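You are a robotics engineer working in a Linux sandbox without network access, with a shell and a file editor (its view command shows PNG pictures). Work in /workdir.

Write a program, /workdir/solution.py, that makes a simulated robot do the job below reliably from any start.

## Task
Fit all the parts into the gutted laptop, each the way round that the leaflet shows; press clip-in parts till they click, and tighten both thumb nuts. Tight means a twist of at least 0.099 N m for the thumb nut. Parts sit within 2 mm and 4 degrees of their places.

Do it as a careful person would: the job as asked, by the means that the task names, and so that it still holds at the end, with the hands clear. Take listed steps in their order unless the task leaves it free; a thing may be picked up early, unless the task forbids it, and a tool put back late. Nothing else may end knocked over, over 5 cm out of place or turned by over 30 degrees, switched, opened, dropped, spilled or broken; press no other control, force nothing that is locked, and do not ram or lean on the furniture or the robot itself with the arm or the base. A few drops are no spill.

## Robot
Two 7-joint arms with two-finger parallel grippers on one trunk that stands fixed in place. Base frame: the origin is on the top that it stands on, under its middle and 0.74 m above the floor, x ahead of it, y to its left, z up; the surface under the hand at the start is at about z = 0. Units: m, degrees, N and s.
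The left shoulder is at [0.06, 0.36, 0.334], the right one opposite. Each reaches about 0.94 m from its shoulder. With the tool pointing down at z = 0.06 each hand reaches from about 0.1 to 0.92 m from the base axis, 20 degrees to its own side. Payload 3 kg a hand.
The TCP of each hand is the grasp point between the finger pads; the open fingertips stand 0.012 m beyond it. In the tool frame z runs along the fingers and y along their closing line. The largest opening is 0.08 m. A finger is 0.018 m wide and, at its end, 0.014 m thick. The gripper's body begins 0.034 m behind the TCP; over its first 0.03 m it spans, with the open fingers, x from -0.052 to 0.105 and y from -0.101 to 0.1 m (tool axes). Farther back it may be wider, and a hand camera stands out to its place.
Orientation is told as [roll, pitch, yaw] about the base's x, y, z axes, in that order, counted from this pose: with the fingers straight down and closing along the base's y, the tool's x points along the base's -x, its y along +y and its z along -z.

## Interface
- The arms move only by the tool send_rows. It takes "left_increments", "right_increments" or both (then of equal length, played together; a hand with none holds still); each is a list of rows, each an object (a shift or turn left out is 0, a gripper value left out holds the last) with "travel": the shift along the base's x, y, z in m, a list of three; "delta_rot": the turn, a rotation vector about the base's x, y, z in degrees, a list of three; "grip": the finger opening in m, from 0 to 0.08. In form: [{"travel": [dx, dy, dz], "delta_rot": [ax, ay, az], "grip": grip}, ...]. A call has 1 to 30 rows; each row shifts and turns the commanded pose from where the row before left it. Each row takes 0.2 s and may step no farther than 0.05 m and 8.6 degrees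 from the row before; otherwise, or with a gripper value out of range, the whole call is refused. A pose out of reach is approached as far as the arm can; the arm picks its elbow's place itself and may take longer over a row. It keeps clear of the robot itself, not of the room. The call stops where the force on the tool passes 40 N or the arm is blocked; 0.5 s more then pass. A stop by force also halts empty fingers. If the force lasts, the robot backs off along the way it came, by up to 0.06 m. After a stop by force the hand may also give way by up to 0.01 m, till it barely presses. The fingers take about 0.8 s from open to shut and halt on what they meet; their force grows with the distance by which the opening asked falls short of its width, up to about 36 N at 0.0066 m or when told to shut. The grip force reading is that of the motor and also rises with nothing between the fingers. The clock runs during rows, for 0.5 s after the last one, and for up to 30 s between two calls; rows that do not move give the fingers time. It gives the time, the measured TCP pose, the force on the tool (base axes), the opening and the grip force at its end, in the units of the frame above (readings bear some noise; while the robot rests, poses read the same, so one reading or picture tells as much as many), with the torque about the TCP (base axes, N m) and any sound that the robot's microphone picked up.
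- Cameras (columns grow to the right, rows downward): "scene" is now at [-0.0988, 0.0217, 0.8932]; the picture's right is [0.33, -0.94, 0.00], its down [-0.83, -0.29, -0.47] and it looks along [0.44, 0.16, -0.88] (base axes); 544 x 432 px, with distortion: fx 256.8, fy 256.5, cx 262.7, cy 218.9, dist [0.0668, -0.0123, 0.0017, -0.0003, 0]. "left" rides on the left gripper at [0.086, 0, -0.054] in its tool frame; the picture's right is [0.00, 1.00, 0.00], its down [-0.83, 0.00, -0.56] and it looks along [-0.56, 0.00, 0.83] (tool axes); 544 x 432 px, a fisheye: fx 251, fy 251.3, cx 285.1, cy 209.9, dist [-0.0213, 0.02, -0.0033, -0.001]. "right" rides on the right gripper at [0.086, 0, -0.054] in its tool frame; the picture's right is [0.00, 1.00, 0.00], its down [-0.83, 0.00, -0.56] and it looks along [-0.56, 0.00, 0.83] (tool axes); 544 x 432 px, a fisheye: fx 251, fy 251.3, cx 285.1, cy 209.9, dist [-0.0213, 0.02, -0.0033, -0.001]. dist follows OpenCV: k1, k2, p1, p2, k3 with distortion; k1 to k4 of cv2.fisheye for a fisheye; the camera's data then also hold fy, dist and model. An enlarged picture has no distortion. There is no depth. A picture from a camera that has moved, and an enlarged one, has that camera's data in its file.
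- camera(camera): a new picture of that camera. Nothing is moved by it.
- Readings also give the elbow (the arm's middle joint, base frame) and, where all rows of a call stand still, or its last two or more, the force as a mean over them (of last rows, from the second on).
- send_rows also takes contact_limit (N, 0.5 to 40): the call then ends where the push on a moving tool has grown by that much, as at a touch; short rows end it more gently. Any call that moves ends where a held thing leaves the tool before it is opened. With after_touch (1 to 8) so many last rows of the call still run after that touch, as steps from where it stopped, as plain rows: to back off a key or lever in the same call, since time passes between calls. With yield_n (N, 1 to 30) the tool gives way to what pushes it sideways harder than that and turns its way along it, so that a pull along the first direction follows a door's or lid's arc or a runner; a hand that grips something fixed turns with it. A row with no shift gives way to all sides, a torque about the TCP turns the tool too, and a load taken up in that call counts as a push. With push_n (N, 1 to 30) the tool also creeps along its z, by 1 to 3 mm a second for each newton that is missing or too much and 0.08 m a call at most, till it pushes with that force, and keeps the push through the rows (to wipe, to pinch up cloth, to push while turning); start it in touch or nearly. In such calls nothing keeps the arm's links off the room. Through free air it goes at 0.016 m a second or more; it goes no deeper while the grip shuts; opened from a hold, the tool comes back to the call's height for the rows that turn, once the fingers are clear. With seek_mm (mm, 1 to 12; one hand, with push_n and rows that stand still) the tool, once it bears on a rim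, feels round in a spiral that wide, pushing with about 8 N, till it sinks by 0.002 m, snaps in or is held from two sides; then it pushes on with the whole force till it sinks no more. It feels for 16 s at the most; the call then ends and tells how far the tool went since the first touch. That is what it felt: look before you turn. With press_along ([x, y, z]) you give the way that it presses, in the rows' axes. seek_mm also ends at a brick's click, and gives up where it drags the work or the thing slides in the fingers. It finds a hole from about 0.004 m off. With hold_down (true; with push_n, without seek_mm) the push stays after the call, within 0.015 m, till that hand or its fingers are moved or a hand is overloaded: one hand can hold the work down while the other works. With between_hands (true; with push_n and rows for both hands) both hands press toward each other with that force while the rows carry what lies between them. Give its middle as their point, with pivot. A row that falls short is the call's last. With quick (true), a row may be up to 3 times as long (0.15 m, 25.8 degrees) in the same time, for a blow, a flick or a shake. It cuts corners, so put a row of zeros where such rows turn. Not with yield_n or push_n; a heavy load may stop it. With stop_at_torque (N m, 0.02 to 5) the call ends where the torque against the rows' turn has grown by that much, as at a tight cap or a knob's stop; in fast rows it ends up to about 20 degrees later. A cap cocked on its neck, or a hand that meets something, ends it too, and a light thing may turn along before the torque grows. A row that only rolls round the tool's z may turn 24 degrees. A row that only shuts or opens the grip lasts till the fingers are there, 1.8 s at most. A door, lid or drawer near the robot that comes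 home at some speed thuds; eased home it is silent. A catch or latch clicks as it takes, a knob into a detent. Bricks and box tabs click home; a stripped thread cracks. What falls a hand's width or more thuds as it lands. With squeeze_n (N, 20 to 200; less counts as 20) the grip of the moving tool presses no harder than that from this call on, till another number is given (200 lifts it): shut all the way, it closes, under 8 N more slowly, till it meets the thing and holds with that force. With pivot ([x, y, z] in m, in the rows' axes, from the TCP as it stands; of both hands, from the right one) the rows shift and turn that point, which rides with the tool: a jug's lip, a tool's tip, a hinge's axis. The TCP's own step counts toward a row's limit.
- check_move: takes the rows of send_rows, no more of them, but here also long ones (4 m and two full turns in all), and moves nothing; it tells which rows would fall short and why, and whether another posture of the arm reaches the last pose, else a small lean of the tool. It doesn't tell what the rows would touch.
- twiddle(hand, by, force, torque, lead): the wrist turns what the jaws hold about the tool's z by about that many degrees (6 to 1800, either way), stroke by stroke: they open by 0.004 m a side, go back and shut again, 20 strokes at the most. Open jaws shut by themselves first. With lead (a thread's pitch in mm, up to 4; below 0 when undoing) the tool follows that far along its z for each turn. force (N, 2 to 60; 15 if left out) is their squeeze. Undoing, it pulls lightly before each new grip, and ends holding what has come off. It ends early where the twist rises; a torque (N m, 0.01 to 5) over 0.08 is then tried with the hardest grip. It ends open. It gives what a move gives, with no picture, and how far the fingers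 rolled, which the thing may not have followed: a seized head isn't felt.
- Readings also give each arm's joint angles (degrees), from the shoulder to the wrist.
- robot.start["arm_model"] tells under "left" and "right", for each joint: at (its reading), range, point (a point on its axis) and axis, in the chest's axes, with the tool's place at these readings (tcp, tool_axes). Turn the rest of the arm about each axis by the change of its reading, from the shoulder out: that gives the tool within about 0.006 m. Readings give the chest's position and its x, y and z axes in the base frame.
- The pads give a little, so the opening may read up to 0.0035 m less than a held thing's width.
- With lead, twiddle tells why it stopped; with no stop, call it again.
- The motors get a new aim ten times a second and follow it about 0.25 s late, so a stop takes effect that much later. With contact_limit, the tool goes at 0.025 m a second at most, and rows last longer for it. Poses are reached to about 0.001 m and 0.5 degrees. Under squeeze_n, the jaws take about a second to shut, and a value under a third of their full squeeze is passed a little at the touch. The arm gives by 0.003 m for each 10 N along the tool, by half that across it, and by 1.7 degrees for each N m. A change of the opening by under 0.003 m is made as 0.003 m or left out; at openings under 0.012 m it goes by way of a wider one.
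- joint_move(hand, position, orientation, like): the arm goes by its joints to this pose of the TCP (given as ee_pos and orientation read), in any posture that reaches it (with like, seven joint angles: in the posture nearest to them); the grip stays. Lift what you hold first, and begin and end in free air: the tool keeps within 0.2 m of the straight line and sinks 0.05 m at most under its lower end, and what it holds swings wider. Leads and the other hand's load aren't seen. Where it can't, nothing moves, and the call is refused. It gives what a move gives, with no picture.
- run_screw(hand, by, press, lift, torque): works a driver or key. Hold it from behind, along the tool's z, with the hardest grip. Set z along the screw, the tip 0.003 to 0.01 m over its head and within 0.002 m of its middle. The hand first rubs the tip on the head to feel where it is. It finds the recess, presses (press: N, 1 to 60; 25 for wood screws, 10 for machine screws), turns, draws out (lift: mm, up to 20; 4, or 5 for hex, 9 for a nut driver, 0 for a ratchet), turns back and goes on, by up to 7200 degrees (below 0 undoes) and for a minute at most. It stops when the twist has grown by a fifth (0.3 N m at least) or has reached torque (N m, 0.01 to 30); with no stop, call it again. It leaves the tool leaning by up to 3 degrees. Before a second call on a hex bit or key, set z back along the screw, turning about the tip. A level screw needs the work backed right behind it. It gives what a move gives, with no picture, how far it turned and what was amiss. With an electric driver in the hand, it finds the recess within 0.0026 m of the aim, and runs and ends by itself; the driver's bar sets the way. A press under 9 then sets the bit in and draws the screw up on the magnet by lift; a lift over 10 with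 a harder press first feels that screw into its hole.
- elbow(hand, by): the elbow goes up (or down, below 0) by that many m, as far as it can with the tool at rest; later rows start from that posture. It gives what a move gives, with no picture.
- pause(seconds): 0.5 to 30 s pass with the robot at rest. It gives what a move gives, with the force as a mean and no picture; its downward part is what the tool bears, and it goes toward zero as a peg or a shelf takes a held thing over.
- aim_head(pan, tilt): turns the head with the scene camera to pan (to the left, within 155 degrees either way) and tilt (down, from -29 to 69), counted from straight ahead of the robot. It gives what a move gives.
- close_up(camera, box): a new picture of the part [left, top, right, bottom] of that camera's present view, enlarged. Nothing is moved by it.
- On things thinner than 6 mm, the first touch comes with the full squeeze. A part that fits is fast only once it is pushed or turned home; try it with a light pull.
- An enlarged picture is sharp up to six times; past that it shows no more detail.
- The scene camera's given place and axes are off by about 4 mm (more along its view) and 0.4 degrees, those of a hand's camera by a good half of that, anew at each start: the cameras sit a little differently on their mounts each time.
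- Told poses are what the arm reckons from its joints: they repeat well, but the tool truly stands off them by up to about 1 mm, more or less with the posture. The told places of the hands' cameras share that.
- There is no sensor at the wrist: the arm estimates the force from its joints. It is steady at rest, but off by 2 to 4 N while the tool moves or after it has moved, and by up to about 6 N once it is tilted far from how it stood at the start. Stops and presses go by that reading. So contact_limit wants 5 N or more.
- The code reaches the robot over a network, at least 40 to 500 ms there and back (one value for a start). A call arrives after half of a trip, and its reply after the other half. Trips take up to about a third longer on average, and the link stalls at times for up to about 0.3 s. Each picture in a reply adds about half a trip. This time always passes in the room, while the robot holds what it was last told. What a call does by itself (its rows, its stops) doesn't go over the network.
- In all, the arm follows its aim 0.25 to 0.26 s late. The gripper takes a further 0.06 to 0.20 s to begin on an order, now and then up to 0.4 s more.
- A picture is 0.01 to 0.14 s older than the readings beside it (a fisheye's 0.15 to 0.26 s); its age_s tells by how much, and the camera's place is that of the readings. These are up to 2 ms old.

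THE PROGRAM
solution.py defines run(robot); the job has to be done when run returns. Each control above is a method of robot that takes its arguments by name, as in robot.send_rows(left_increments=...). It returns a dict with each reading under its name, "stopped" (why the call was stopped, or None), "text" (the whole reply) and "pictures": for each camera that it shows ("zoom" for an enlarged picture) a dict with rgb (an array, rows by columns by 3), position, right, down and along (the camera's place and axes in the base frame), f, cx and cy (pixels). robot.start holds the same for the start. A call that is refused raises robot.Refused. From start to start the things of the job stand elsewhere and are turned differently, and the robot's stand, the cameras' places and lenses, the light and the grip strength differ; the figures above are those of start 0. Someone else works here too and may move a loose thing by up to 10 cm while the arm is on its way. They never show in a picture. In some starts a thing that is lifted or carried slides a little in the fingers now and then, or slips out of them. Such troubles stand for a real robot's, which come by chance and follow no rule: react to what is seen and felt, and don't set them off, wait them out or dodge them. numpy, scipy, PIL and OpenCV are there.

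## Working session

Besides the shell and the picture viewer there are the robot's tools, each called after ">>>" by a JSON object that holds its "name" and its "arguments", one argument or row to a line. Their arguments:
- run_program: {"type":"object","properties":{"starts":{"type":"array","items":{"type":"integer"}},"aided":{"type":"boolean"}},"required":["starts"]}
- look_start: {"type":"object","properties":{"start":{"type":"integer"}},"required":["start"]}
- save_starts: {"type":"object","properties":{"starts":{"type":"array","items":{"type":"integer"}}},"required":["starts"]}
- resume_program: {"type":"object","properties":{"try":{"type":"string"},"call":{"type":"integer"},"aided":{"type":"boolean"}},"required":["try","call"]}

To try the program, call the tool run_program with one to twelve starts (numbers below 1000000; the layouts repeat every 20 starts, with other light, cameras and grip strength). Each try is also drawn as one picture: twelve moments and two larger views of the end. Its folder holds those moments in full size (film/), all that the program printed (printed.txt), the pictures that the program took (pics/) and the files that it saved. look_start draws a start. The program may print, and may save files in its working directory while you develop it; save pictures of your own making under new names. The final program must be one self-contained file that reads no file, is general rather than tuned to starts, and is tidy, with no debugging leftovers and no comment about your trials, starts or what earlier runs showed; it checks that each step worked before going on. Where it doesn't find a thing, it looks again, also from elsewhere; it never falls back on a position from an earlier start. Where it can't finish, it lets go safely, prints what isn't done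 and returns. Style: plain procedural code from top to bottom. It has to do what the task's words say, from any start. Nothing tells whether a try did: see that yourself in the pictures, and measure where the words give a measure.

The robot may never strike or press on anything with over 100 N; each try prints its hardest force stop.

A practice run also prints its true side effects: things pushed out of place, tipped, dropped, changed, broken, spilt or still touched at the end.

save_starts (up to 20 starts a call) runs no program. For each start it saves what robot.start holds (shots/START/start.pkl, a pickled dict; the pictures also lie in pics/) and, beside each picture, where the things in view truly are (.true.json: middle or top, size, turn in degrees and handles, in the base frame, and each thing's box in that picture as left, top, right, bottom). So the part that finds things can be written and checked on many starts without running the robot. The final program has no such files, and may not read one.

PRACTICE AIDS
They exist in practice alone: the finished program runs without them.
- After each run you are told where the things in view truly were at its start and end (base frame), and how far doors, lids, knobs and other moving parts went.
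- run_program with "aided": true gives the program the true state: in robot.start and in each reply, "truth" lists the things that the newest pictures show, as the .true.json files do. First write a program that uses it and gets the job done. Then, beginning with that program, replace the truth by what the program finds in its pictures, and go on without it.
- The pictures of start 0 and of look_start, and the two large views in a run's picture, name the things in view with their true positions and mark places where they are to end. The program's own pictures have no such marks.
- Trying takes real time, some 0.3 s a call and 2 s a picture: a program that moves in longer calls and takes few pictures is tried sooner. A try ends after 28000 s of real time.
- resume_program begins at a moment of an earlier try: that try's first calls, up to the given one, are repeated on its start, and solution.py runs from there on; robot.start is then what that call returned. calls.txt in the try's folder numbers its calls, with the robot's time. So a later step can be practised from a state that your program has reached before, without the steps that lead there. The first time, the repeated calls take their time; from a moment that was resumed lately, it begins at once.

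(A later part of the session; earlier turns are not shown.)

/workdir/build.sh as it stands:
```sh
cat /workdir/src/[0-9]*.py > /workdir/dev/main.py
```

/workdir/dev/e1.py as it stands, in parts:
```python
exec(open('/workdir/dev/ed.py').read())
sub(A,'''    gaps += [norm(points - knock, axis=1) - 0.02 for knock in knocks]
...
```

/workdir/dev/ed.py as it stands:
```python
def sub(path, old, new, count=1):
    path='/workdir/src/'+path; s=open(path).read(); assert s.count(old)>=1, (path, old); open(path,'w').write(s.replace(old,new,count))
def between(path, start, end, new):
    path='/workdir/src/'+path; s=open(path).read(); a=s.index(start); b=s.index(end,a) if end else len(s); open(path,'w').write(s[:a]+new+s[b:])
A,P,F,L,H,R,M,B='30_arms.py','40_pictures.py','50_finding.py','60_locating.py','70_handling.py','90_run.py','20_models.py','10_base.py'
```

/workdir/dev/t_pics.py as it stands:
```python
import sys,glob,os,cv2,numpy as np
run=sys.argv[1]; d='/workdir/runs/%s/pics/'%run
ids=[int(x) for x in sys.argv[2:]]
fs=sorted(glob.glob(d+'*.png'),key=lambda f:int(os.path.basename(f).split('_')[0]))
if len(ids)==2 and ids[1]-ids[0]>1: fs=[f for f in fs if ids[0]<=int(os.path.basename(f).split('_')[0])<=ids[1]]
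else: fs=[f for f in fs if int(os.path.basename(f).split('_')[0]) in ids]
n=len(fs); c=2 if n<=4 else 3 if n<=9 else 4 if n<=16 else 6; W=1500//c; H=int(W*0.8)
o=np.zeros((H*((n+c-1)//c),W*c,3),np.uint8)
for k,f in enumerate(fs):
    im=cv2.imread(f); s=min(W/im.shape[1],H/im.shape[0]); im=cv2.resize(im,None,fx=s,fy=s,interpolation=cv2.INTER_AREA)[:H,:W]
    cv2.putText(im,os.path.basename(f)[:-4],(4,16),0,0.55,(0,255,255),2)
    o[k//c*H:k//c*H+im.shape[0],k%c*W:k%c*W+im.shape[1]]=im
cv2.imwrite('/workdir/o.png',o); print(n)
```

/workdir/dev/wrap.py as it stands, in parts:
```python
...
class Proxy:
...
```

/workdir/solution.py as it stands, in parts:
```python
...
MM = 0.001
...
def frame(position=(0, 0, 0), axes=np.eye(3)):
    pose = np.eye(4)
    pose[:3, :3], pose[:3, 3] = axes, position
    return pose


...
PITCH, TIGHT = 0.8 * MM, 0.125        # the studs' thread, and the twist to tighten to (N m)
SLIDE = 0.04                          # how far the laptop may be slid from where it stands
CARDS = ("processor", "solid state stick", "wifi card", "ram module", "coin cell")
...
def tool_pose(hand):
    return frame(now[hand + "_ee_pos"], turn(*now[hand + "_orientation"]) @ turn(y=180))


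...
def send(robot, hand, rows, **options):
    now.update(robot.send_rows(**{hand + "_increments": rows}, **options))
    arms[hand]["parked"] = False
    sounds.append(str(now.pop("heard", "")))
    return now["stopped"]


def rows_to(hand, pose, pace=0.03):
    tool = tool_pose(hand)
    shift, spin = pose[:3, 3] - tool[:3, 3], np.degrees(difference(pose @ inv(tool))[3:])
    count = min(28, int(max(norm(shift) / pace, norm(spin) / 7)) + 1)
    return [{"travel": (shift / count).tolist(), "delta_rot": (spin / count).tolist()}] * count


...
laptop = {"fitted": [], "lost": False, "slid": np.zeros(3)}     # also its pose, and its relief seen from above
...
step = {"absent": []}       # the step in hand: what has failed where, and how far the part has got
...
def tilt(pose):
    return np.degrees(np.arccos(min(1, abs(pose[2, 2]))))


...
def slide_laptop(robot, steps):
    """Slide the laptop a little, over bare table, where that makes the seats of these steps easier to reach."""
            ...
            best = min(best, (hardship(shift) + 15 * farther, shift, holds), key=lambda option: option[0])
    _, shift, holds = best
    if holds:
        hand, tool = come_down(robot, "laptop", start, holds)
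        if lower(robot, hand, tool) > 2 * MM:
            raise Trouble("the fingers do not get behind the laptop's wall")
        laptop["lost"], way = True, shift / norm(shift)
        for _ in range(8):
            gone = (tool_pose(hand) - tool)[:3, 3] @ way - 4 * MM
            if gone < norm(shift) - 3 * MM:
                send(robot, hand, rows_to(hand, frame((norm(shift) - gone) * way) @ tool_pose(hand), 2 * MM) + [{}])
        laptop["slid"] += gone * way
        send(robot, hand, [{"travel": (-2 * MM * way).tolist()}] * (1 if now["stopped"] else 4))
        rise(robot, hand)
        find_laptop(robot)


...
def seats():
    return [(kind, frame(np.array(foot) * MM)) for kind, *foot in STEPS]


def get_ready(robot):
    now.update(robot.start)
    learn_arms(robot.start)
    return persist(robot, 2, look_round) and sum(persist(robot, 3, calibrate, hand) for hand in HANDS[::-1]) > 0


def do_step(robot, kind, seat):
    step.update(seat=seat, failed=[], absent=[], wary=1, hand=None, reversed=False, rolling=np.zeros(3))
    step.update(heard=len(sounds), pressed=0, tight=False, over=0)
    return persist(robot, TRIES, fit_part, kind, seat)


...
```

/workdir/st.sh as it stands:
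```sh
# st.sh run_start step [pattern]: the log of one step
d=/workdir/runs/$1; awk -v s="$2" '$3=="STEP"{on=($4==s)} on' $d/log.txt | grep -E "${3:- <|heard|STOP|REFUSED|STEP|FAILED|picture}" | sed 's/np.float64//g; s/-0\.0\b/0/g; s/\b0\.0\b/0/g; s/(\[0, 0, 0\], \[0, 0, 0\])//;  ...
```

```bash
cd /workdir && W=230 sh st.sh 088_start190 8 | grep -v "clear_place" | head -36; awk '/STEP 8/{f=1} f' runs/088_start190/log.txt | awk '/<pick/{g=1} g' | head -70 | cut -c1-220
```

```text
804 STEP 8 port board
808 picture 135 right [ 0.45 -0.299 0.001] 0.16
808 <locate ('port board', '(453.26 -298.87 -0.60 | -0.00 0.00 16.49)')
808 <best_plan (0.6, 'right', 16, '(10.50 -0.00 15.20 | 180.00 0.00 -0.00)', True, 30)
808 <best_plan None
811 picture 136 right [ 0.459 -0.297 0.001] 0.05053981343517147
816 picture 137 right [ 0.459 -0.297 0.001] 0.05053981343517147
829 picture 138 right [ 0.459 -0.297 0.057] 0.05053981343517147
829 <pick (-0.04 -0.09 -0.19 | 0.20 -0.30 -0.46)
831 picture 139 right [0.283 0.178 0.057] 0.05053981343517147
832 picture 140 right [0.283 0.155 0.012] 0.12
836 picture 141 right [0.283 0.178 0.035] 0.05053981343517147
837 picture 142 right [0.283 0.155 0.011] 0.12
841 picture 143 right [0.283 0.178 0.024] 0.05053981343517147
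842 picture 144 right [0.283 0.155 0.011] 0.12
857 <set_in 0.3
863 picture 145 right [0.283 0.176 0.011] 0.12
864 picture 146 right [0.282 0.178 0.013] 0.05053981343517147
867 picture 147 right [0.29 0.188 0.011] 0.12
868 picture 148 right [0.283 0.177 0.013] 0.05053981343517147
868 <inspect False
870 picture 149 right [ 0.289 0.046 -0.001] 0.3
872 picture 150 right [ 0.289 0.047 -0.002] 0.15
872 <find_laptop (289.18 47.07 -1.06 | 0.24 -0.11 -89.96)
875 picture 151 right [0.279 0.177 0.011] 0.12
876 picture 152 right [0.282 0.178 0.013] 0.05053981343517147
879 picture 153 right [0.291 0.184 0.011] 0.12
880 picture 154 right [0.283 0.177 0.013] 0.05053981343517147
880 <inspect False
880 <fit_part TROUBLE the port board does not lie right in its place
882 picture 155 right [0.283 0.184 0.011] 0.16
882 <locate ('port board', '(283.08 256.48 -0.58 | -0.00 0.01 -87.70)')
882 <best_plan (2.2, 'right', -88, '(10.50 0.00 15.20 | 180.00 0.00 180.00)', True, 30)
882 <best_plan None
886 picture 156 right [0.283 0.25 0.001] 0.05053981343517147
886 <pick TROUBLE the port board is not where it was
 829   807 <pick 10.8s (-0.04 -0.09 -0.19 | 0.20 -0.30 -0.46)
 829   807 CHECKPOINT picked8 call 829
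 830   809 join r  2.0 t 1465.9 (282.8 173.7 70.1) [0.0, 0.1, 90.0] F [1.0, -0.8, -0.7] gap 0.0167 gf 40.8  
 831   810 picture 139 right [0.283 0.178 0.057] 0.05053981343517147
 831   810    fit best_of v 139 (282.86 184.27 55.19 | 0.13 0.34 -89.84) d (-0.01 0.12 0.11 | 0.04 0.12 0.15) ±(0.11 0.07 0.09 | 0.39 0.15 0.16) share 0.74
 831   810    fit best_of v 139 (282.87 184.21 55.27 | 0.13 0.35 -89.79) d (0.05 0.12 0.18 | 0.04 0.14 0.20) ±(0.17 0.08 0.13 | 0.66 0.19 0.20) share 0.73
 831   810    fit best_of v 139 (282.85 183.86 55.53 | 0.16 0.16 -89.76) d (0.39 0.11 0.44 | 0.07 -0.06 0.23) ±(0.34 0.08 0.25 | 0.64 0.28 0.20) share 0.72
 832   811 picture 140 right [0.283 0.155 0.012] 0.12
 832   811    fit measure_laptop v 140 (288.52 46.91 -0.53 | 0.23 -0.10 -90.19) d (0.51 -0.57 -0.22 | 0.03 -0.11 -0.35) ±(0.09 0.12 0.27 | 0.07 0.10 0.06) share 0.78
 833   811 send r  ([-0.0, -0.2, -14.0], [-0.4, -0.1, -0.4]) t 1468.9 (282.7 173.4 56.3) [0.0, 0.7, 89.5] F [-0.1, -0.6, -0.1] gap 0.0167 gf 39.8  
 834   812 send r  ([0.0, 0.0, -4.0], [0.0, -0.0, 0.0]) t 1471.1 (282.7 173.3 52.3) [0.0, 0.6, 89.5] F [-0.4, -0.7, 0.1] gap 0.0167 gf 39.4  
 835   813 send r  ([0.0, 0.2, -4.0], [-0.0, 0.0, 0.0]) t 1473.2 (282.8 173.4 48.0) [0.0, 0.6, 89.5] F [0.2, -0.2, -0.8] gap 0.0167 gf 39.9  
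 836   813 picture 141 right [0.283 0.178 0.035] 0.05053981343517147
 836   813    fit best_of v 141 (282.71 183.82 32.98 | 0.16 -0.17 -90.33) d (0.01 -0.13 0.08 | 0.07 0.11 0.16) ±(0.11 0.07 0.09 | 0.39 0.15 0.16) share 0.76
 836   813    fit best_of v 141 (282.70 183.76 33.04 | 0.24 -0.16 -90.32) d (0.06 -0.14 0.15 | 0.15 0.12 0.17) ±(0.17 0.08 0.13 | 0.64 0.18 0.21) share 0.77
 836   813    fit best_of v 141 (282.68 183.37 33.35 | 0.25 -0.38 -90.29) d (0.46 -0.15 0.45 | 0.16 -0.09 0.20) ±(0.34 0.08 0.24 | 0.61 0.27 0.20) share 0.74
 837   814 picture 142 right [0.283 0.155 0.011] 0.12
 837   814    fit measure_laptop v 142 (288.33 46.88 -0.47 | 0.24 -0.11 -90.22) d (0.03 -0.20 0.06 | 0.01 -0.01 -0.03) ±(0.09 0.13 0.25 | 0.06 0.09 0.06) share 0.76
 838   815 send r  ([0.0, 0.0, -4.0], [-0.0, 0.0, 0.0]) t 1476.8 (282.7 173.5 43.8) [0.0, 0.6, 89.5] F [0.1, -1.7, 0.4] gap 0.0167 gf 40.2  
 839   815 send r  ([0.2, 0.0, -4.0], [-0.0, 0.0, 0.0]) t 1478.9 (282.6 173.4 40.4) [0.0, 0.6, 89.5] F [-0.7, -0.4, 0.2] gap 0.0167 gf 39.9  
 840   816 send r  ([0.2, 0.0, -3.3], [-0.0, 0.0, 0.0]) t 1480.9 (282.8 173.2 36.9) [0.0, 0.6, 89.5] F [-0.8, -0.1, 0.7] gap 0.0167 gf 39.1  
 841   817 picture 143 right [0.283 0.178 0.024] 0.05053981343517147
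 841   817    fit best_of v 143 (282.69 183.67 21.86 | 0.14 -0.31 -90.37) d (-0.04 -0.15 0.07 | 0.05 -0.03 0.11) ±(0.11 0.07 0.09 | 0.38 0.15 0.15) share 0.78
 841   817    fit best_of v 143 (282.68 183.62 21.91 | 0.20 -0.33 -90.36) d (0.00 -0.16 0.12 | 0.10 -0.04 0.13) ±(0.16 0.08 0.13 | 0.60 0.18 0.19) share 0.77
 841   817    fit best_of v 143 (282.68 183.50 22.01 | 0.21 -0.40 -90.35) d (0.12 -0.16 0.22 | 0.12 -0.12 0.14) ±(0.34 0.08 0.24 | 0.59 0.28 0.19) share 0.76
 842   818 picture 144 right [0.283 0.155 0.011] 0.12
 842   818    fit measure_laptop v 144 (288.08 46.94 -0.47 | 0.24 -0.09 -90.26) d (-0.06 -0.25 0.01 | -0.00 0.03 -0.04) ±(0.10 0.14 0.23 | 0.05 0.08 0.06) share 0.76
 843   818 send r  ([0.0, 0.2, -1.5], [-0.0, 0.0, 0.0]) t 1483.9 (282.9 173.3 35.4) [0.0, 0.6, 89.5] F [-1.0, 0.2, 0.7] gap 0.0167 gf 40.4  
 844   819 send r  ([0.0, 0.1, -1.5], [-0.0, 0.0, 0.0]) t 1485.4 (282.8 173.4 33.7) [0.0, 0.6, 89.5] F [-0.2, -0.1, 0.7] gap 0.0167 gf 39.3  
 845   819 send r  ([0.0, 0.0, -1.5], [-0.0, 0.0, 0.0]) t 1486.9 (282.7 173.5 32.2) [0.0, 0.6, 89.5] F [0.4, -0.7, 0.2] gap 0.0167 gf 39.9  
 846   820 send r  ([0.0, 0.0, -1.5], [-0.0, 0.0, 0.0]) t 1488.5 (283.0 173.7 30.7) [0.0, 0.6, 89.5] F [1.0, -0.3, 0.1] gap 0.0167 gf 40.2  
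 847   820 send r  ([-0.2, -0.2, -0.5], [-0.0, 0.0, 0.0]) t 1489.8 (283.0 173.7 30.7) [0.0, 0.6, 89.5] F [0.8, -0.2, 0.2] gap 0.0167 gf 40.0  
 848   820 send r  ([-0.2, -0.2, -0.5], [-0.0, 0.0, 0.0]) t 1491.1 (282.9 173.7 29.8) [-0.1, 0.6, 89.5] F [3.7, 0.4, 0.1] gap 0.0167 gf 40.8  
 849   821 send r  ([0.0, 0.0, -1.5], [0.0, 0.0, 0.0]) t 1492.6 (282.9 173.7 28.6) [-0.1, 0.6, 89.5] F [3.4, 0.1, 1.0] gap 0.0167 gf 39.8  
 850   822 send r  ([0.0, 0.0, -1.5], [0.0, 0.0, 0.0]) t 1494.1 (283.1 173.8 26.8) [-0.1, 0.6, 89.5] F [3.1, -0.6, 1.2] gap 0.0167 gf 39.9  
 851   822 send r  ([0.0, 0.0, -0.6], [0.0, 0.0, 0.0]) t 1495.4 (283.0 173.8 26.8) [-0.1, 0.6, 89.5] F [2.9, -0.5, 1.1] gap 0.0167 gf 40.6  
 852   823 send r  ([0.0, 0.0, -0.6], [0.0, 0.0, 0.0]) t 1496.8 (283.0 173.9 26.7) [-0.1, 0.5, 89.5] F [3.0, -0.8, 2.3] gap 0.0167 gf 39.8  
 853   824 send r  ([0.0, 0.0, -0.5], [0.0, 0.0, 0.0]) t 1498.1 (283.1 174.1 26.5) [0.0, 0.4, 89.6] F [1.0, -1.8, 4.8] gap 0.0167 gf 39.7  
 854   824 send r  ([0.0, 0.0, -0.5], [-0.0, 0.0, -0.0]) t 1499.4 (283.1 174.1 26.5) [0.0, 0.4, 89.5] F [1.0, -1.7, 4.7] gap 0.0167 gf 39.8  
 855   825 send r  ([0.0, 0.0, -0.5], [-0.0, 0.0, 0.0]) t 1500.7 (283.0 174.1 26.5) [-0.1, 0.4, 89.5] F [2.6, -0.3, 6.0] gap 0.0167 gf 40.2  
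 856   826 send r  ([0.0, 0.0, -0.5], [0.0, 0.0, 0.0]) t 1502.1 (283.0 174.1 26.5) [-0.1, 0.4, 89.5] F [2.8, -0.2, 6.2] gap 0.0167 gf 39.7  
 857   827 send r  ([0.0, 0.0, 2.4], [0, 0, 0]) t 1503.5 (283.1 173.7 26.5) [0.0, 0.4, 89.5] F [0.9, 1.0, 2.9] gap 0.0167 gf 40.0  
 857   827 <set_in 19.2s 0.3
 858   828 send r  ([0.0, 0.0, 0.0], [0, 0, 0]) t 1505.0 (281.7 173.3 25.3) [0.0, 1.0, 89.6] F [-1.0, -2.0, -0.6] gap 0.024 gf 0.8  
 859   828 send r  ([0.0, 0.0, 18.0], [-0.0, 0.0, 0.0]) t 1506.7 (282.7 173.0 43.6) [0.0, 0.9, 89.5] F [-0.1, -0.9, -0.1] gap 0.0242 gf 2.0  
 860   829 send r  ([0.0, 0.4, 26.4], [-0.0, 0.0, 0.0]) t 1508.2 (282.4 173.8 69.7) [0.0, 1.0, 89.5] F [1.3, -0.6, -2.1] gap 0.0242 gf 1.6  
 861   829 join r  1.0 t 1509.7 (282.5 242.9 99.7) [0.1, 0.3, 89.5] F [0.9, -1.3, -0.9] gap 0.0242 gf 1.2  
 862   830 send r  ([0.0, 0.0, 0.0], [0, 0, 0]) t 1511.4 (282.9 242.8 99.8) [0.1, 0.2, 89.5] F [0.9, -1.2, -0.6] gap 0.0601 gf 0.1  
 863   831 picture 145 right [0.283 0.176 0.011] 0.12
 863   831    fit measure_laptop v 145 (288.33 46.63 -0.34 | 0.34 -0.02 -90.09) d (0.31 0.26 0.12 | 0.10 0.07 0.18) ±(0.06 0.15 0.29 | 0.10 0.12 0.06) share 0.85
 864   831 picture 146 right [0.282 0.178 0.013] 0.05053981343517147
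 864   832    fit inspect v 146 (283.16 183.53 11.36 | 0.30 -0.19 -90.17) d (0.11 0.69 -0.13 | -0.03 -0.17 -0.08) ±(0.16 0.18 0.56 | 1.34 1.33 0.48) share 0.09
 865   833 join r  2.0 t 1516.8 (231.2 154.9 99.9) [-0.3, 0.1, -150.6] F [1.4, -0.1, -1.1] gap 0.0601 gf 0.1  
 866   833 send r  ([0.0, 0.0, 0.0], [0, 0, 0]) t 1518.1 (231.1 154.9 99.7) [-0.3, 0.0, -150.7] F [1.6, -0.1, -1.2] gap 0.0601 gf 0.0  
 867   833 picture 147 right [0.29  0.188 0.011] 0.12
 867   834    fit measure_laptop v 147 (288.76 46.22 -0.65 | 0.37 -0.03 -90.02) d (0.40 0.42 -0.31 | 0.04 -0.01 0.07) ±(0.08 0.10 0.18 | 0.10 0.10 0.06) share 0.83
 868   834 picture 148 right [0.283 0.177 0.013] 0.05053981343517147
 868   834    fit inspect v 148 (283.56 183.05 10.88 | 0.34 -0.45 -90.50) d (0.18 0.82 -0.27 | -0.03 -0.43 -0.48) ±(0.11 0.14 0.48 | 1.38 1.00 0.33) share 0.16
 868   834 <inspect 5.9s False
 869   835 join r  1.0 t 1524.0 (295.0 56.8 360.6) [0.0, -0.2, 60.6] F [-0.1, -0.8, -0.9] gap 0.0601 gf 0.1  
 870   836 picture 149 right [ 0.289  0.046 -0.001] 0.3
 870   837    fit find_laptop v 149 (289.41 46.58 -1.47 | 0.06 -0.08 -89.88) d (-0.36 -3.63 -1.47 | 0.06 -0.08 0.15) ±(0.18 0.19 0.55 | 0.26 0.22 0.11) share 0.81
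 870   837    fit find_laptop v 149 (289.44 46.58 -1.65 | 0.11 -0.16 -89.89) d (0.01 0.04 -0.17 | 0.05 -0.08 -0.01) ±(0.18 0.19 0.54 | 0.26 0.22 0.10) share 0.80
 871   837 join r  2.0 t 1527.3 (313.7 90.0 150.5) [0.0, -0.1, 60.7] F [-0.7, -0.4, 0.0] gap 0.0601 gf 0.2  
 872   838 picture 150 right [ 0.289  0.047 -0.002] 0.15
 872   838    fit measure_laptop v 150 (289.18 47.07 -1.06 | 0.24 -0.11 -89.96) d (-0.49 -0.26 0.58 | 0.13 0.05 -0.07) ±(0.12 0.09 0.18 | 0.12 0.10 0.06) share 0.83
 872   838 <find_laptop 4.0s (289.18 47.07 -1.06 | 0.24 -0.11 -89.96)
 873   839 join r  2.0 t 1530.1 (311.3 235.2 99.9) [-0.1, 0.0, 60.7] F [1.1, -1.5, -0.2] gap 0.0601 gf 0.1  
 874   839 send r  ([0.0, 0.0, 0.0], [0, 0, 0]) t 1531.5 (311.6 234.9 100.1) [0.0, -0.1, 60.7] F [1.1, -1.5, 0.0] gap 0.0601 gf 0.0  
 875   839 picture 151 right [0.279 0.177 0.011] 0.12
```

```bash
cd /workdir && python dev/t_pics.py 088_start190 841 863 864 872 882 886 889 937 942; awk '/STEP 8/{f=1} f' runs/088_start190/log.txt | awk '$1>=880 && $1<=893' | cut -c1-200
```

```text
4
 880   843 picture 154 right [0.283 0.177 0.013] 0.05053981343517147
 880   843    fit inspect v 154 (283.41 182.91 10.81 | 0.39 0.28 -90.66) d (0.62 0.80 -0.21 | 0.02 0.26 -0.59) ±(0.16 0.16 0.61 | 1.36 1.12 0.35) share 0.10
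 880   843 <inspect 4.9s False
 880   843 <fit_part TROUBLE the port board does not lie right in its place
 880   843 SAY Trouble: the port board does not lie right in its place.
 881   844 join r  1.0 t 1543.3 (298.4 221.2 200.0) [0.1, -0.1, 67.6] F [0.2, 1.0, -2.0] gap 0.0601 gf 0.1  
 882   845 picture 155 right [0.283 0.184 0.011] 0.16
 882   847    fit settle v 155 (281.60 255.41 2.40 | -22.73 1.05 -87.80) d (-0.44 0.43 -0.89 | -0.15 0.46 0.24) ±(0.76 0.79 1.52 | 1.26 1.18 0.66) share 0.83
 882   847    fit settle v 155 (283.08 256.48 -0.58 | -0.00 0.01 -87.70) d (0.24 0.69 0.02 | -0.00 0.01 -0.34) ±(0.24 0.15 0.34 | 0.15 0.15 0.46) share 0.52
 882   847 <locate 3.9s ('port board', '(283.08 256.48 -0.58 | -0.00 0.01 -87.70)')
 882   848 <best_plan 0.2s (2.2, 'right', -88, '(10.50 0.00 15.20 | 180.00 0.00 180.00)', True, 30)
 882   848 <best_plan 0.0s None
 883   849 join r  0.0 t 1549.1 (302.7 196.9 140.4) [-0.1, -0.2, 169.6] F [0.8, -0.6, 0.3] gap 0.0601 gf 0.1  
 884   849 join r  2.0 t 1552.4 (285.5 185.6 80.0) [0.2, -0.2, -87.9] F [1.0, -0.1, -0.4] gap 0.0601 gf 0.0  
 885   850 send r  ([0.0, 0.0, 0.0], [0, 0, 0]) t 1553.9 (285.4 185.7 79.9) [0.2, -0.2, -87.5] F [1.5, 0.1, 0.1] gap 0.0502 gf 0.0  
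 886   850 picture 156 right [0.283 0.25  0.001] 0.05053981343517147
 886   850    fit settle v 156 (281.81 255.08 1.80 | -4.51 4.73 -88.24) d (1.34 -1.32 2.37 | -4.51 4.73 -0.54) ±(0.10 0.07 0.51 | 0.88 0.68 0.18) share 0.32
 886   850    fit settle v 156 (281.62 254.31 -0.57 | -0.00 -0.00 -87.69) d (0.42 -0.35 0.03 | -0.00 -0.00 0.18) ±(0.08 0.07 0.31 | 0.15 0.15 0.20) share 0.24
 886   851    fit settle v 156 (282.32 254.45 6.18 | -3.57 1.68 -87.89) d (-0.38 -0.76 6.75 | -3.57 1.68 1.81) ±(0.08 0.07 0.41 | 0.87 0.64 0.18) share 0.41
 886   851    fit settle v 156 (282.08 253.80 -0.58 | -0.01 0.00 -88.75) d (-0.07 -0.39 0.02 | -0.01 0.00 -0.97) ±(0.10 0.08 0.32 | 0.15 0.15 0.22) share 0.27
 886   851 <pick TROUBLE the port board is not where it was
 886   851 <fit_part TROUBLE the port board is not where it was
 886   851 SAY Trouble: the port board is not where it was.
 887   852 join r  1.0 t 1558.3 (311.5 230.7 140.6) [0.0, -0.1, 169.5] F [-1.0, -0.8, -0.5] gap 0.0502 gf 0.0  
 888   852 join r  3.0 t 1561.5 (295.6 293.1 200.7) [0.1, 0.2, 70.3] F [0.7, -0.9, -2.1] gap 0.0502 gf 0.2  
 889   853 picture 157 right [0.282 0.255 0.003] 0.16
 890   855 join r  1.0 t 1565.6 (267.3 270.1 180.0) [0.2, 0.1, 120.0] F [1.0, 0.0, -1.5] gap 0.0502 gf 0.0  
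 891   855 join r  0.0 t 1567.6 (233.5 263.2 160.3) [0.1, 0.2, 170.4] F [1.8, -1.0, -1.2] gap 0.0502 gf 0.1  
 892   856 picture 158 right [0.282 0.255 0.003] 0.16
 893   858 join r  5.0 t 1573.4 (493.9 -67.6 402.6) [0.1, 0.4, 103.1] F [-0.2, -1.1, -0.5] gap 0.0502 gf 0.0  
```

View /workdir/o.png

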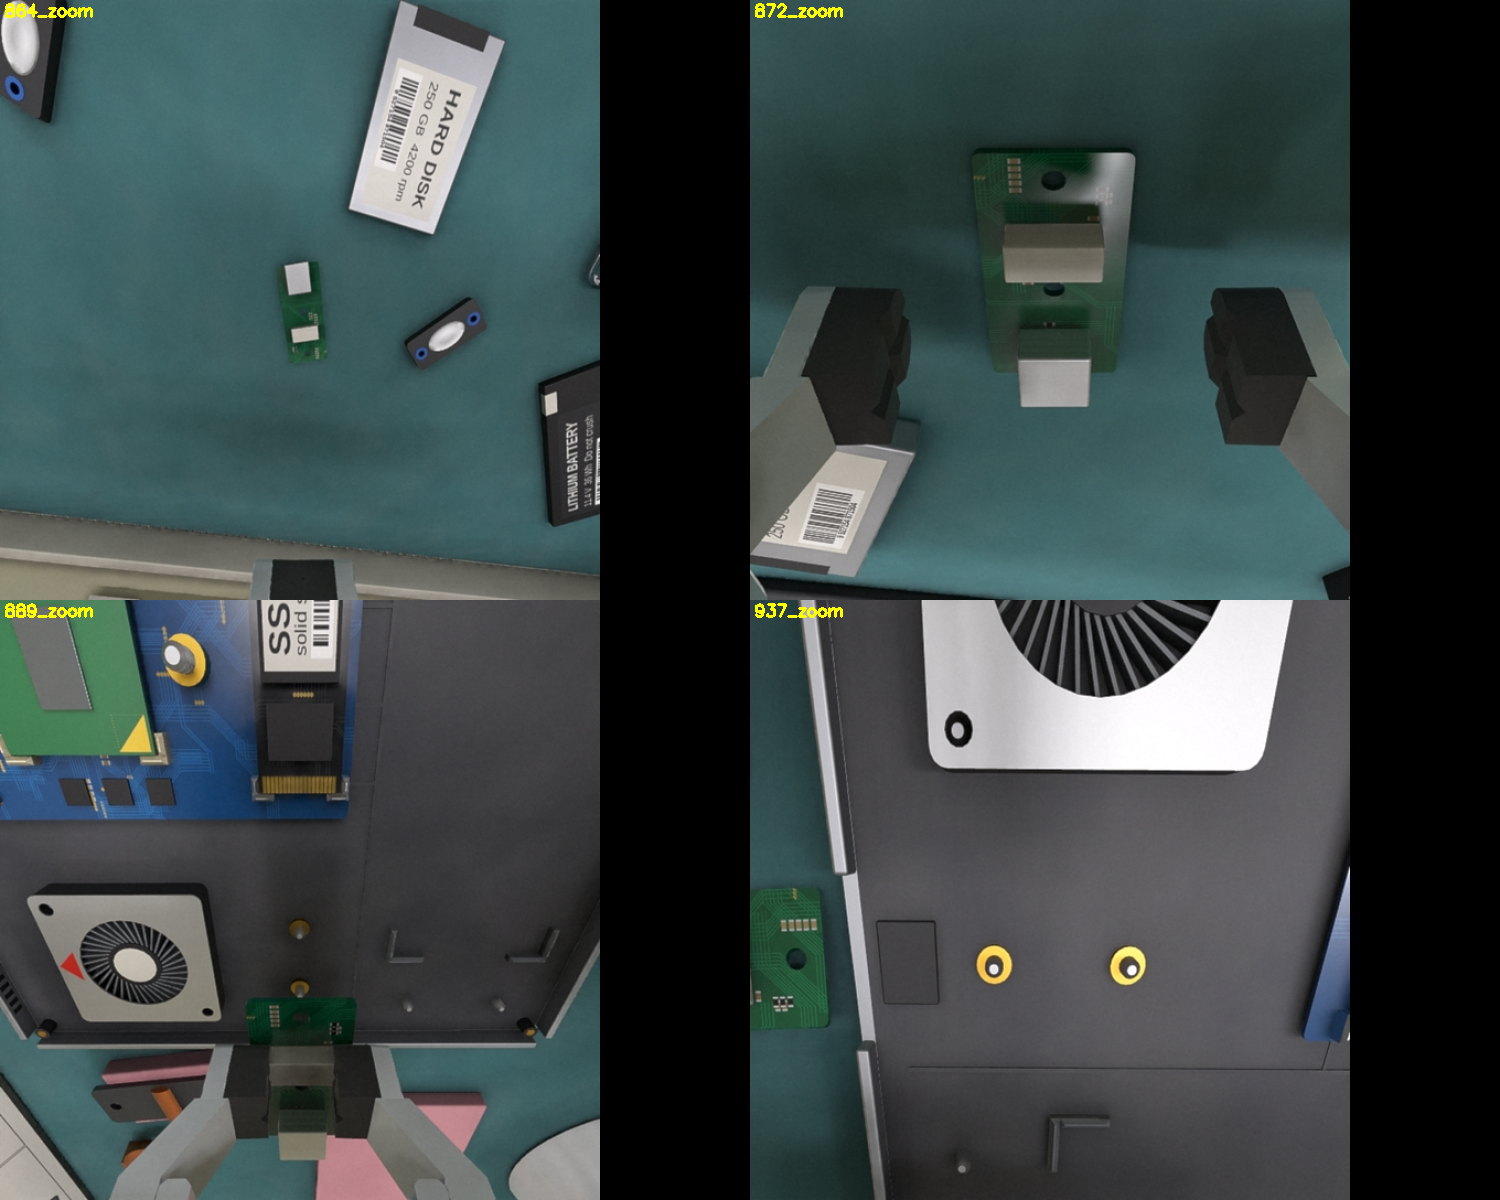

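```bash
cd /workdir && python dev/t_pics.py 088_start190 916 950; sed -n '/^def sightings/,/^def find_leaflet/p' src/60_locating.py; sed -n '/^def settle/,/^def find_laptop/p' src/60_locating.py; sed -n '/^def view_of/,/^def play/p' src/70_handling.py; sed -n '/"port board": \[$/,/\],$/p' src/20_models.py; sed -n '/^def could_lie/,/^def part_of/p;/^def outline_fit/,/^def sightings/p' src/60_locating.py
```

```text
14
def sightings(kind, views, near, reach):
    """Where the views show a loose thing of this kind, on the table or in the laptop: (score, pose, kind)."""
    usual_level = TRAY if proper(kind) in CARDS else 5 * MM * (kind == "main board")
    level, found = usual_level if near is None else max(near[2, 3], 0), []
    for view, inside in itertools.product(views, (False, True)):
        start = flat(*(view["point"] if near is None else near[:3, 3])[:2], TRAY if inside else level, -90)
        if not inside or in_laptop(start[:3, 3], reach):
            for score, pose in search(kind, view, start, reach, 40 if kind == "laptop" else 180)[:12]:
                if could_lie(kind, pose) and in_laptop(pose[:3, 3]) == inside:
                    usual = search(kind, with_backdrop(view)["expected"], pose, 4 * MM, 5) if inside else []
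                    score -= usual[0][0] if usual else 0
                    found.append((score * (0.4 if part_of_another(kind, pose) else 1), pose, view))
    if near is not None and in_laptop(near[:3, 3]) and level > 5 * MM and MODELS[kind][0]["colour"] in (DARK, GREY):
        found.append((0.5, near, views[0]))     # its colour hardly tells it from the laptop's floor
    checked = []
    for rank, (score, pose, view) in enumerate(sorted(found, key=lambda f: -f[0])[:12]):
        share, pose = outline_fit(kind, pose, view, rank < 3 and "pose" in laptop)
        checked.append((score * share * 0.5 ** sum(apart(pose, place) < 0.012 for place in step["absent"]), pose))
    return distinct([(score, pose, kind) for score, pose in checked if score > (0.5 if kind in UPSET else 0.15)])


def distinct(found):
    """The surest of the sightings in each place, the surest first."""
    kept = []
    for sighting in sorted(found, key=lambda f: -f[0]):
        if all(apart(sighting[1], better[1]) > 0.015 for better in kept):
            kept.append(sighting)
    return kept


def however_it_lies(kind, views, near, reach):
    """Sightings of a part, upright or upset; the plain shape of an upset one counts for less."""
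    upset = [found for name in UPSET if proper(name) == kind and "pose" in laptop
             for found in sightings(name, views, near, reach)]
    weight = 0.45 if kind in CARDS else 0.7
    return distinct(sightings(kind, views, near, reach) + [(weight * score, *rest) for score, *rest in upset])


def find_leaflet():
def settle(kind, pose, view):
    """Fit a loose thing closely; where it seems to lie flat on the table or on the tray, use that knowledge."""
    model, eye = MODELS[kind], view["pose"][:3, 3]
    pose, spread, share = fit(model, pose, doubt(3, 4, 3, 4), view, 2.5 * MM)
    tried = [(share - (0.2 if kind == "main board" else 0.35), (pose, spread, share))]
    top = carry(pose, (0, 0, model[0]["high"]))
    levels = [] if in_laptop(pose[:3, 3]) else [0, TRAY] if proper(kind) in CARDS else [0]
    for level in np.add(levels, arms[view["hand"]]["level"]):
        x, y, _ = eye + (top - eye) * (eye[2] - level - model[0]["high"]) / (eye[2] - top[2])
        found = fit(model, flat(x, y, level, heading(pose)), doubt(1.5, 0.35, 0.15, 2), view, 1.2 * MM)
        tried.append((found[2] - 0.02 * abs(pose[2, 3] - level) / (MM + 2 * np.sqrt(spread[2, 2])), found))
    return max(tried, key=lambda t: t[0])[1]


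def look_over(robot, point, height, reach, turned=0):
    """A view of a point from above, by the handier arm that can get there; None if neither can."""
    for hand in sorted(HANDS, key=lambda h: strain(h, point)):
        try:
            overlook(robot, hand, point, height, turned)
            return picture_of(robot, hand, point, reach)
        except Trouble as trouble:
            print(f"Looking with the other hand: {trouble}.")
    return None


def strain(hand, point):
    return abs(norm(arms[hand]["points"][0, :2] - point[:2]) - 0.46) + 0.08 * arms[hand]["parked"]


def locate(robot, kind):
    """Find a loose part where it was last seen, or else anywhere on the table: (how it lies, its pose, the view)."""
    doubtful = []
    if len(step["absent"]) % 3 == 2:
        seen[kind] = []
    for turned, least in ((None, 0.28), (90, 0.17), (-90, 0.17)):
        if turned is not None:
            print(f"Looking all over the table for the {kind}.")
            take_stock(robot, [kind], turned)
            seen[kind] = sorted(seen[kind] + doubtful, key=lambda f: -f[0])[:4]
        while seen[kind]:
            near = seen[kind].pop(0)[1]
            for aside, height in ((0, 0.2), (100, 0.16)):
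                view = look_over(robot, near[:3, 3], height, 0.16, aside)
                found = however_it_lies(kind, [with_backdrop(view)], near, 0.13) if view else []
                good = [(name, pose) for score, pose, name in found if score > least and (
                    score > 0.7 * found[0][0] or in_laptop(pose[:3, 3]) and apart(pose, near) < 0.015)]
                if good:
                    name, pose = min(good, key=lambda g: (g[0] in UPSET) + apart(g[1], near))
                    seen[kind] = [(1, pose)] + [(s, p) for s, p in seen[kind] if apart(p, pose) > 0.015]
                    return name, settle(name, pose, view)[0], view
                doubtful += [sighting[:2] for sighting in found[:1]]
    step["absent"].clear()
    raise Trouble(f"the {kind} is nowhere to be seen")


def find_laptop(robot):
def view_of(robot, hand, kind, pose):
    middle = carry(pose, corners(MODELS[kind]).mean(0))
    return with_backdrop(picture_of(robot, hand, middle, 1.15 * radius(MODELS[kind]) + 0.012))


def pick(robot, hand, kind, part, hold):
    """Look at the part from above and from the grip's own side, close on it, and lift it."""
    def aim(height):
        tool = part @ hold["tool"]
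        return backed(tool, tool[2, 3] + height)

    step["failed"].append((hand, aim(0)))
    hover = backed(aim(0), CRUISE + 0.01)
    if "way" in hold:
        wind_in(robot, hand, hold["way"])
    else:
        go(robot, hand, [at_height(hover @ frame((-ahead, 0, 0)), hover[2, 3]) for ahead in (0.06, 0.03, 0, -0.03)])
    grip(robot, hand, hold["opening"] + 0.02)
    view = view_of(robot, hand, kind, part)
    for guess in [part] + [pose for _, pose in search(kind, view, part, 0.01, 2)[:1]]:
        part, spread, share = settle(kind, guess, view)
        if share > 0.35:
            break
    if share < 0.35 or not search(kind, view, part, 2 * MM, 2):
        step["failed"][-1] = None, aim(0)
        step["absent"].append(part)
        raise Trouble(f"the {kind} is not where it was")
    if "way" not in hold:
        go(robot, hand, [backed(aim(0), CRUISE)], aim(0))
    glide(robot, hand, aim(0.026), pace=0.015)
    lower(robot, hand, aim(0.016), 10 * MM)
    view = view_of(robot, hand, kind, part)
    part, spread, share = fit(MODELS[kind], part, spread + DRIFT, view, 1.5 * MM)
    if share < 0.3 and hold["exact"]:
        raise Trouble(f"the {kind} is not where it was")
    if kind == "hinge cover" and hold["exact"] and fit(HOLLOW, part, DRIFT, dict(view, contrary=1), 0.5 * MM)[2] > 0.8:
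        step["reversed"] = True
        raise Trouble("the hinge cover lies on its back")
    grip(robot, hand, hold["opening"])
    if lower(robot, hand, aim(0), 3.5 * MM) > hold["spare"]:
        step["wary"] *= 4
        raise Trouble(f"the fingers met something on their way to the {kind}")
    grip(robot, hand, hold["width"] + 1.5 * MM)
    grip(robot, hand, hold["width"] - 2 * MM)
    gap = grip(robot, hand, 0)
    if gap < 5 * MM or gap > hold["width"] + 1.5 * MM or hold["exact"] and gap < hold["width"] - 4.5 * MM:
        grip(robot, hand, max(hold["opening"], gap + 4 * MM))
        raise Trouble(f"the fingers did not close on the {kind}")
    in_hand = inv(tool_pose(hand)) @ part
    rim = carry(in_hand, corners(MODELS[kind]))
    rim = rim[np.argmax(rim @ np.array(list(itertools.product((-1, 1), repeat=3))).T, axis=0)]
    arms[hand]["load"] = dict(hold, kind=kind, taken=in_hand, pose=in_hand, home=tool_pose(hand), gap=gap,
                              balls=np.c_[rim, np.full(8, 4 * MM)])
    seen[proper(kind)].pop(0)
    glide(robot, hand, backed(tool_pose(hand), tool_pose(hand)[2, 3] + 0.012), pace=0.004)
    rise(robot, hand)
    check_load(robot, hand)
    step["failed"].pop()


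def play(in_hand, *sigmas):
    "port board": [
        block(0, 0, 62.25, 28.15, 0, 1.56, GREEN, 2), block(-23.5, 0, 16.5, 14.5, 1.56, 9.3, STEEL),
        block(10.55, 0, 8.9, 18, 1.56, 7.8, WHITE), *(disc(x, 0, 4.4, 1.57, 1.57, HOLE) for x in (-3, 25))],
def could_lie(kind, pose):
    """Whether a loose part can be here: on the table, and not in the place of a fitted twin."""
    twins = [laptop["pose"] @ place for name, place in laptop["fitted"] if name == proper(kind)]
    return pose[0, 3] > room["front"] - 0.02 and room_gap(pose[None, :3, 3])[0] > 0 \
        and all(apart(pose, twin) > 0.015 for twin in twins)


def part_of_another(kind, pose):
def outline_fit(kind, pose, view, aslant):
    """Fit a thing roughly, lying level or perhaps on something: (share of its edges found, pose)."""
    reach = max(3 * MM, radius(MODELS[kind]) / 20)
    level, _, share = fit(MODELS[kind], pose, doubt(4, 5, 4 if kind == "main board" else 0.5, 6), view, reach)
    tried = [(share, level)]
    if aslant and share < 0.7:
        for x, y in ((0, 0), (12, 0), (-12, 0), (0, 12), (0, -12)):
            tilted, _, share = fit(MODELS[kind], pose @ frame(axes=turn(x, y)), doubt(4, 5, 8, 6), view, reach)
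            tried.append((share - 0.05, tilted))
    return max(tried, key=lambda t: t[0])


def sightings(kind, views, near, reach):
```

View /workdir/o.png

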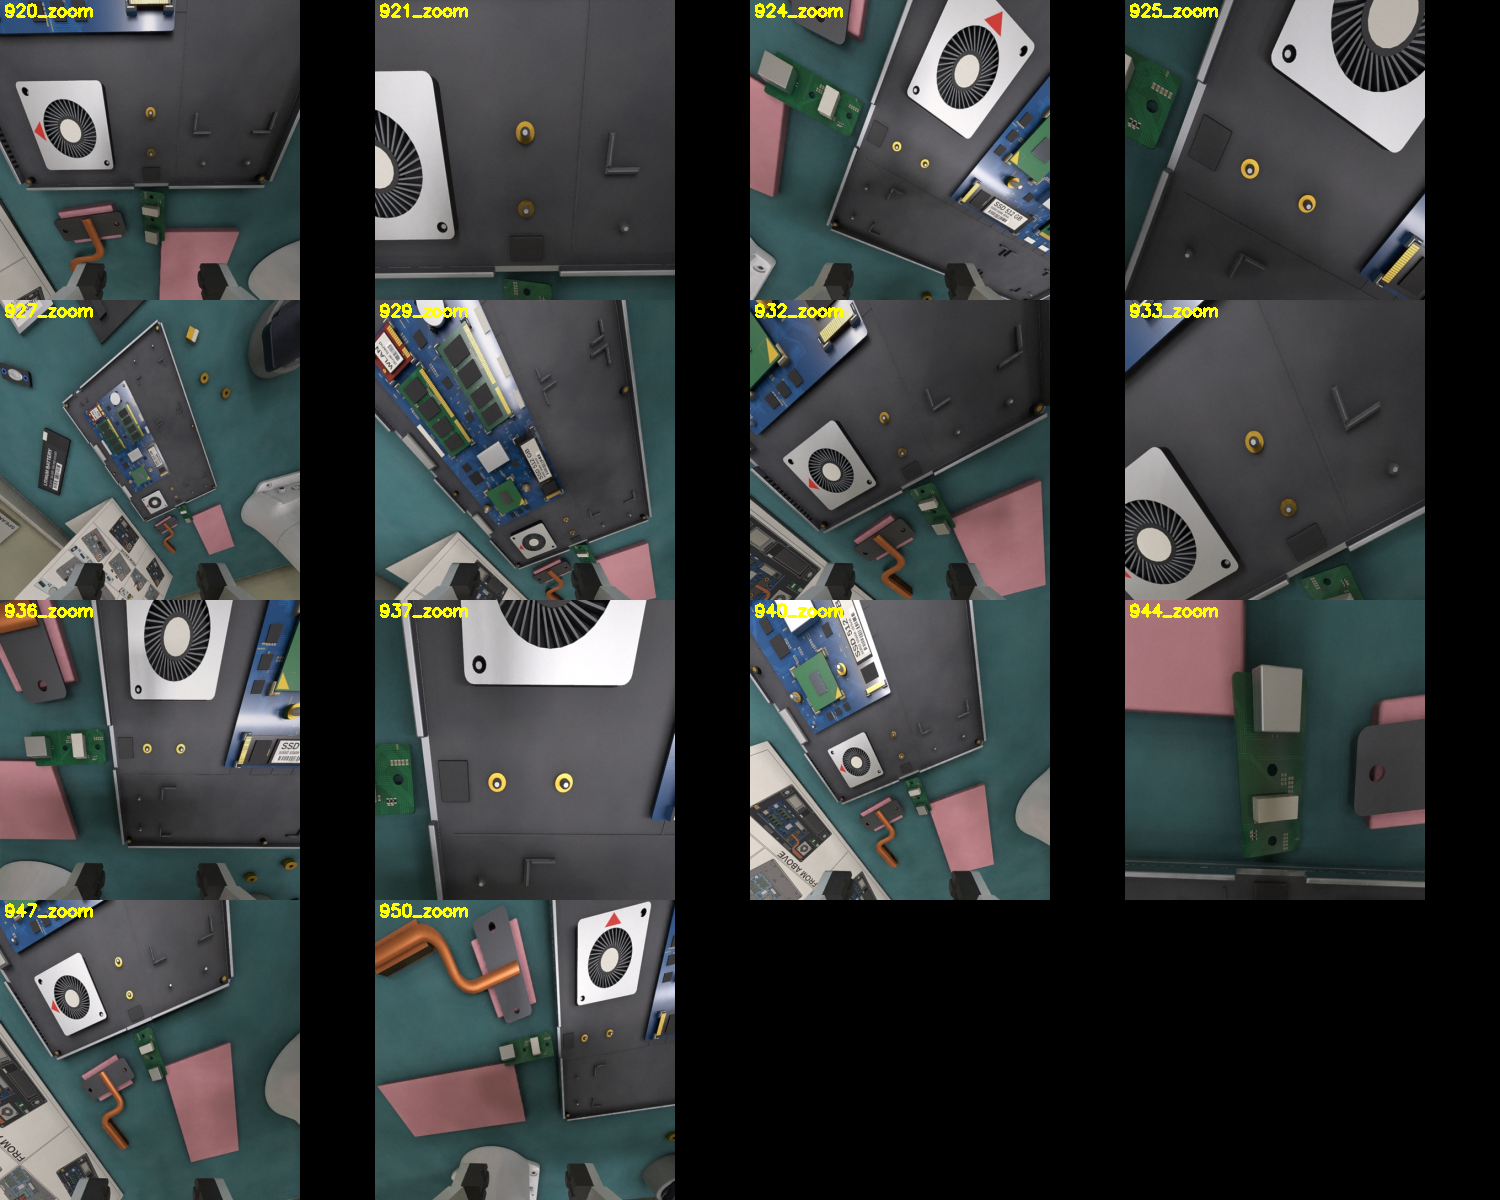

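```bash
cd /workdir && python - <<'EOF'
exec(open('/workdir/dev/ed.py').read())
sub(L,'''    tried = [(share - (0.2 if kind == "main board" else 0.35), (pose, spread, share))]
''','''    may_lean = kind == "main board" or step.get("absent") and tilt(pose) > 6
    tried = [(share - (0.2 if may_lean else 0.35), (pose, spread, share))]
''')
sub(H,'''            gone = (tool_pose(hand) - tool)[:3, 3] @ way - 4 * MM
            if gone < norm(shift) - 3 * MM:
                send(robot, hand, rows_to(hand, frame((norm(shift) - gone) * way) @ tool_pose(hand), 2 * MM) + [{}])
''','''            gone = (tool_pose(hand) - tool)[:3, 3] @ way - 4 * MM
            if gone < norm(shift) - 3 * MM:
                aim = frame((norm(shift) - gone) * way) @ tool_pose(hand)
                aim = frame((*aim[:2, 3], tool[2, 3] + EASE), tool[:3, :3])
                send(robot, hand, rows_to(hand, aim, 2 * MM) + [{}])
''')
sub(M,'''SLIDE = 0.04 ''','''EASE = 1.5 * MM
SLIDE = 0.04 ''')
EOF
sh build.sh; grep -n "^step\b\|^step =" src/*.py; grep -n 'absent' src/*.py | cut -c1-170
cat > t_slide.py <<'EOF'
import sys; sys.path.insert(0,'/workdir/dev')
from wrap import *
def run(robot):
    m.EASE=0.0015*(int(robot.start['pictures']['scene']['rgb'].sum())%2)
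    robot=Proxy(robot); m.get_ready(robot)
    S=m.seats(); m.do_step(robot,*S[0])
    m.step.update(failed=[],absent=[],wary=1)
    m.slide_laptop(robot,S[15:19])
    print('EASE',m.EASE,np.round(m.laptop['slid'],3))
EOF
cp t_slide.py solution.py
```

```text
src/60_locating.py:5:step = {"absent": []}       # the step in hand: what has failed where, and how far the part has got
src/60_locating.py:5:step = {"absent": []}       # the step in hand: what has failed where, and how far the part has got
src/60_locating.py:99:        checked.append((score * share * 0.5 ** sum(apart(pose, place) < 0.012 for place in step["absent"]), pose))
src/60_locating.py:155:    may_lean = kind == "main board" or step.get("absent") and tilt(pose) > 6
src/60_locating.py:184:    if len(step["absent"]) % 3 == 2:
src/60_locating.py:203:    step["absent"].clear()
src/70_handling.py:226:        step["absent"].append(part)
src/90_run.py:149:    step.update(seat=seat, failed=[], absent=[], wary=1, hand=None, reversed=False, rolling=np.zeros(3))
```

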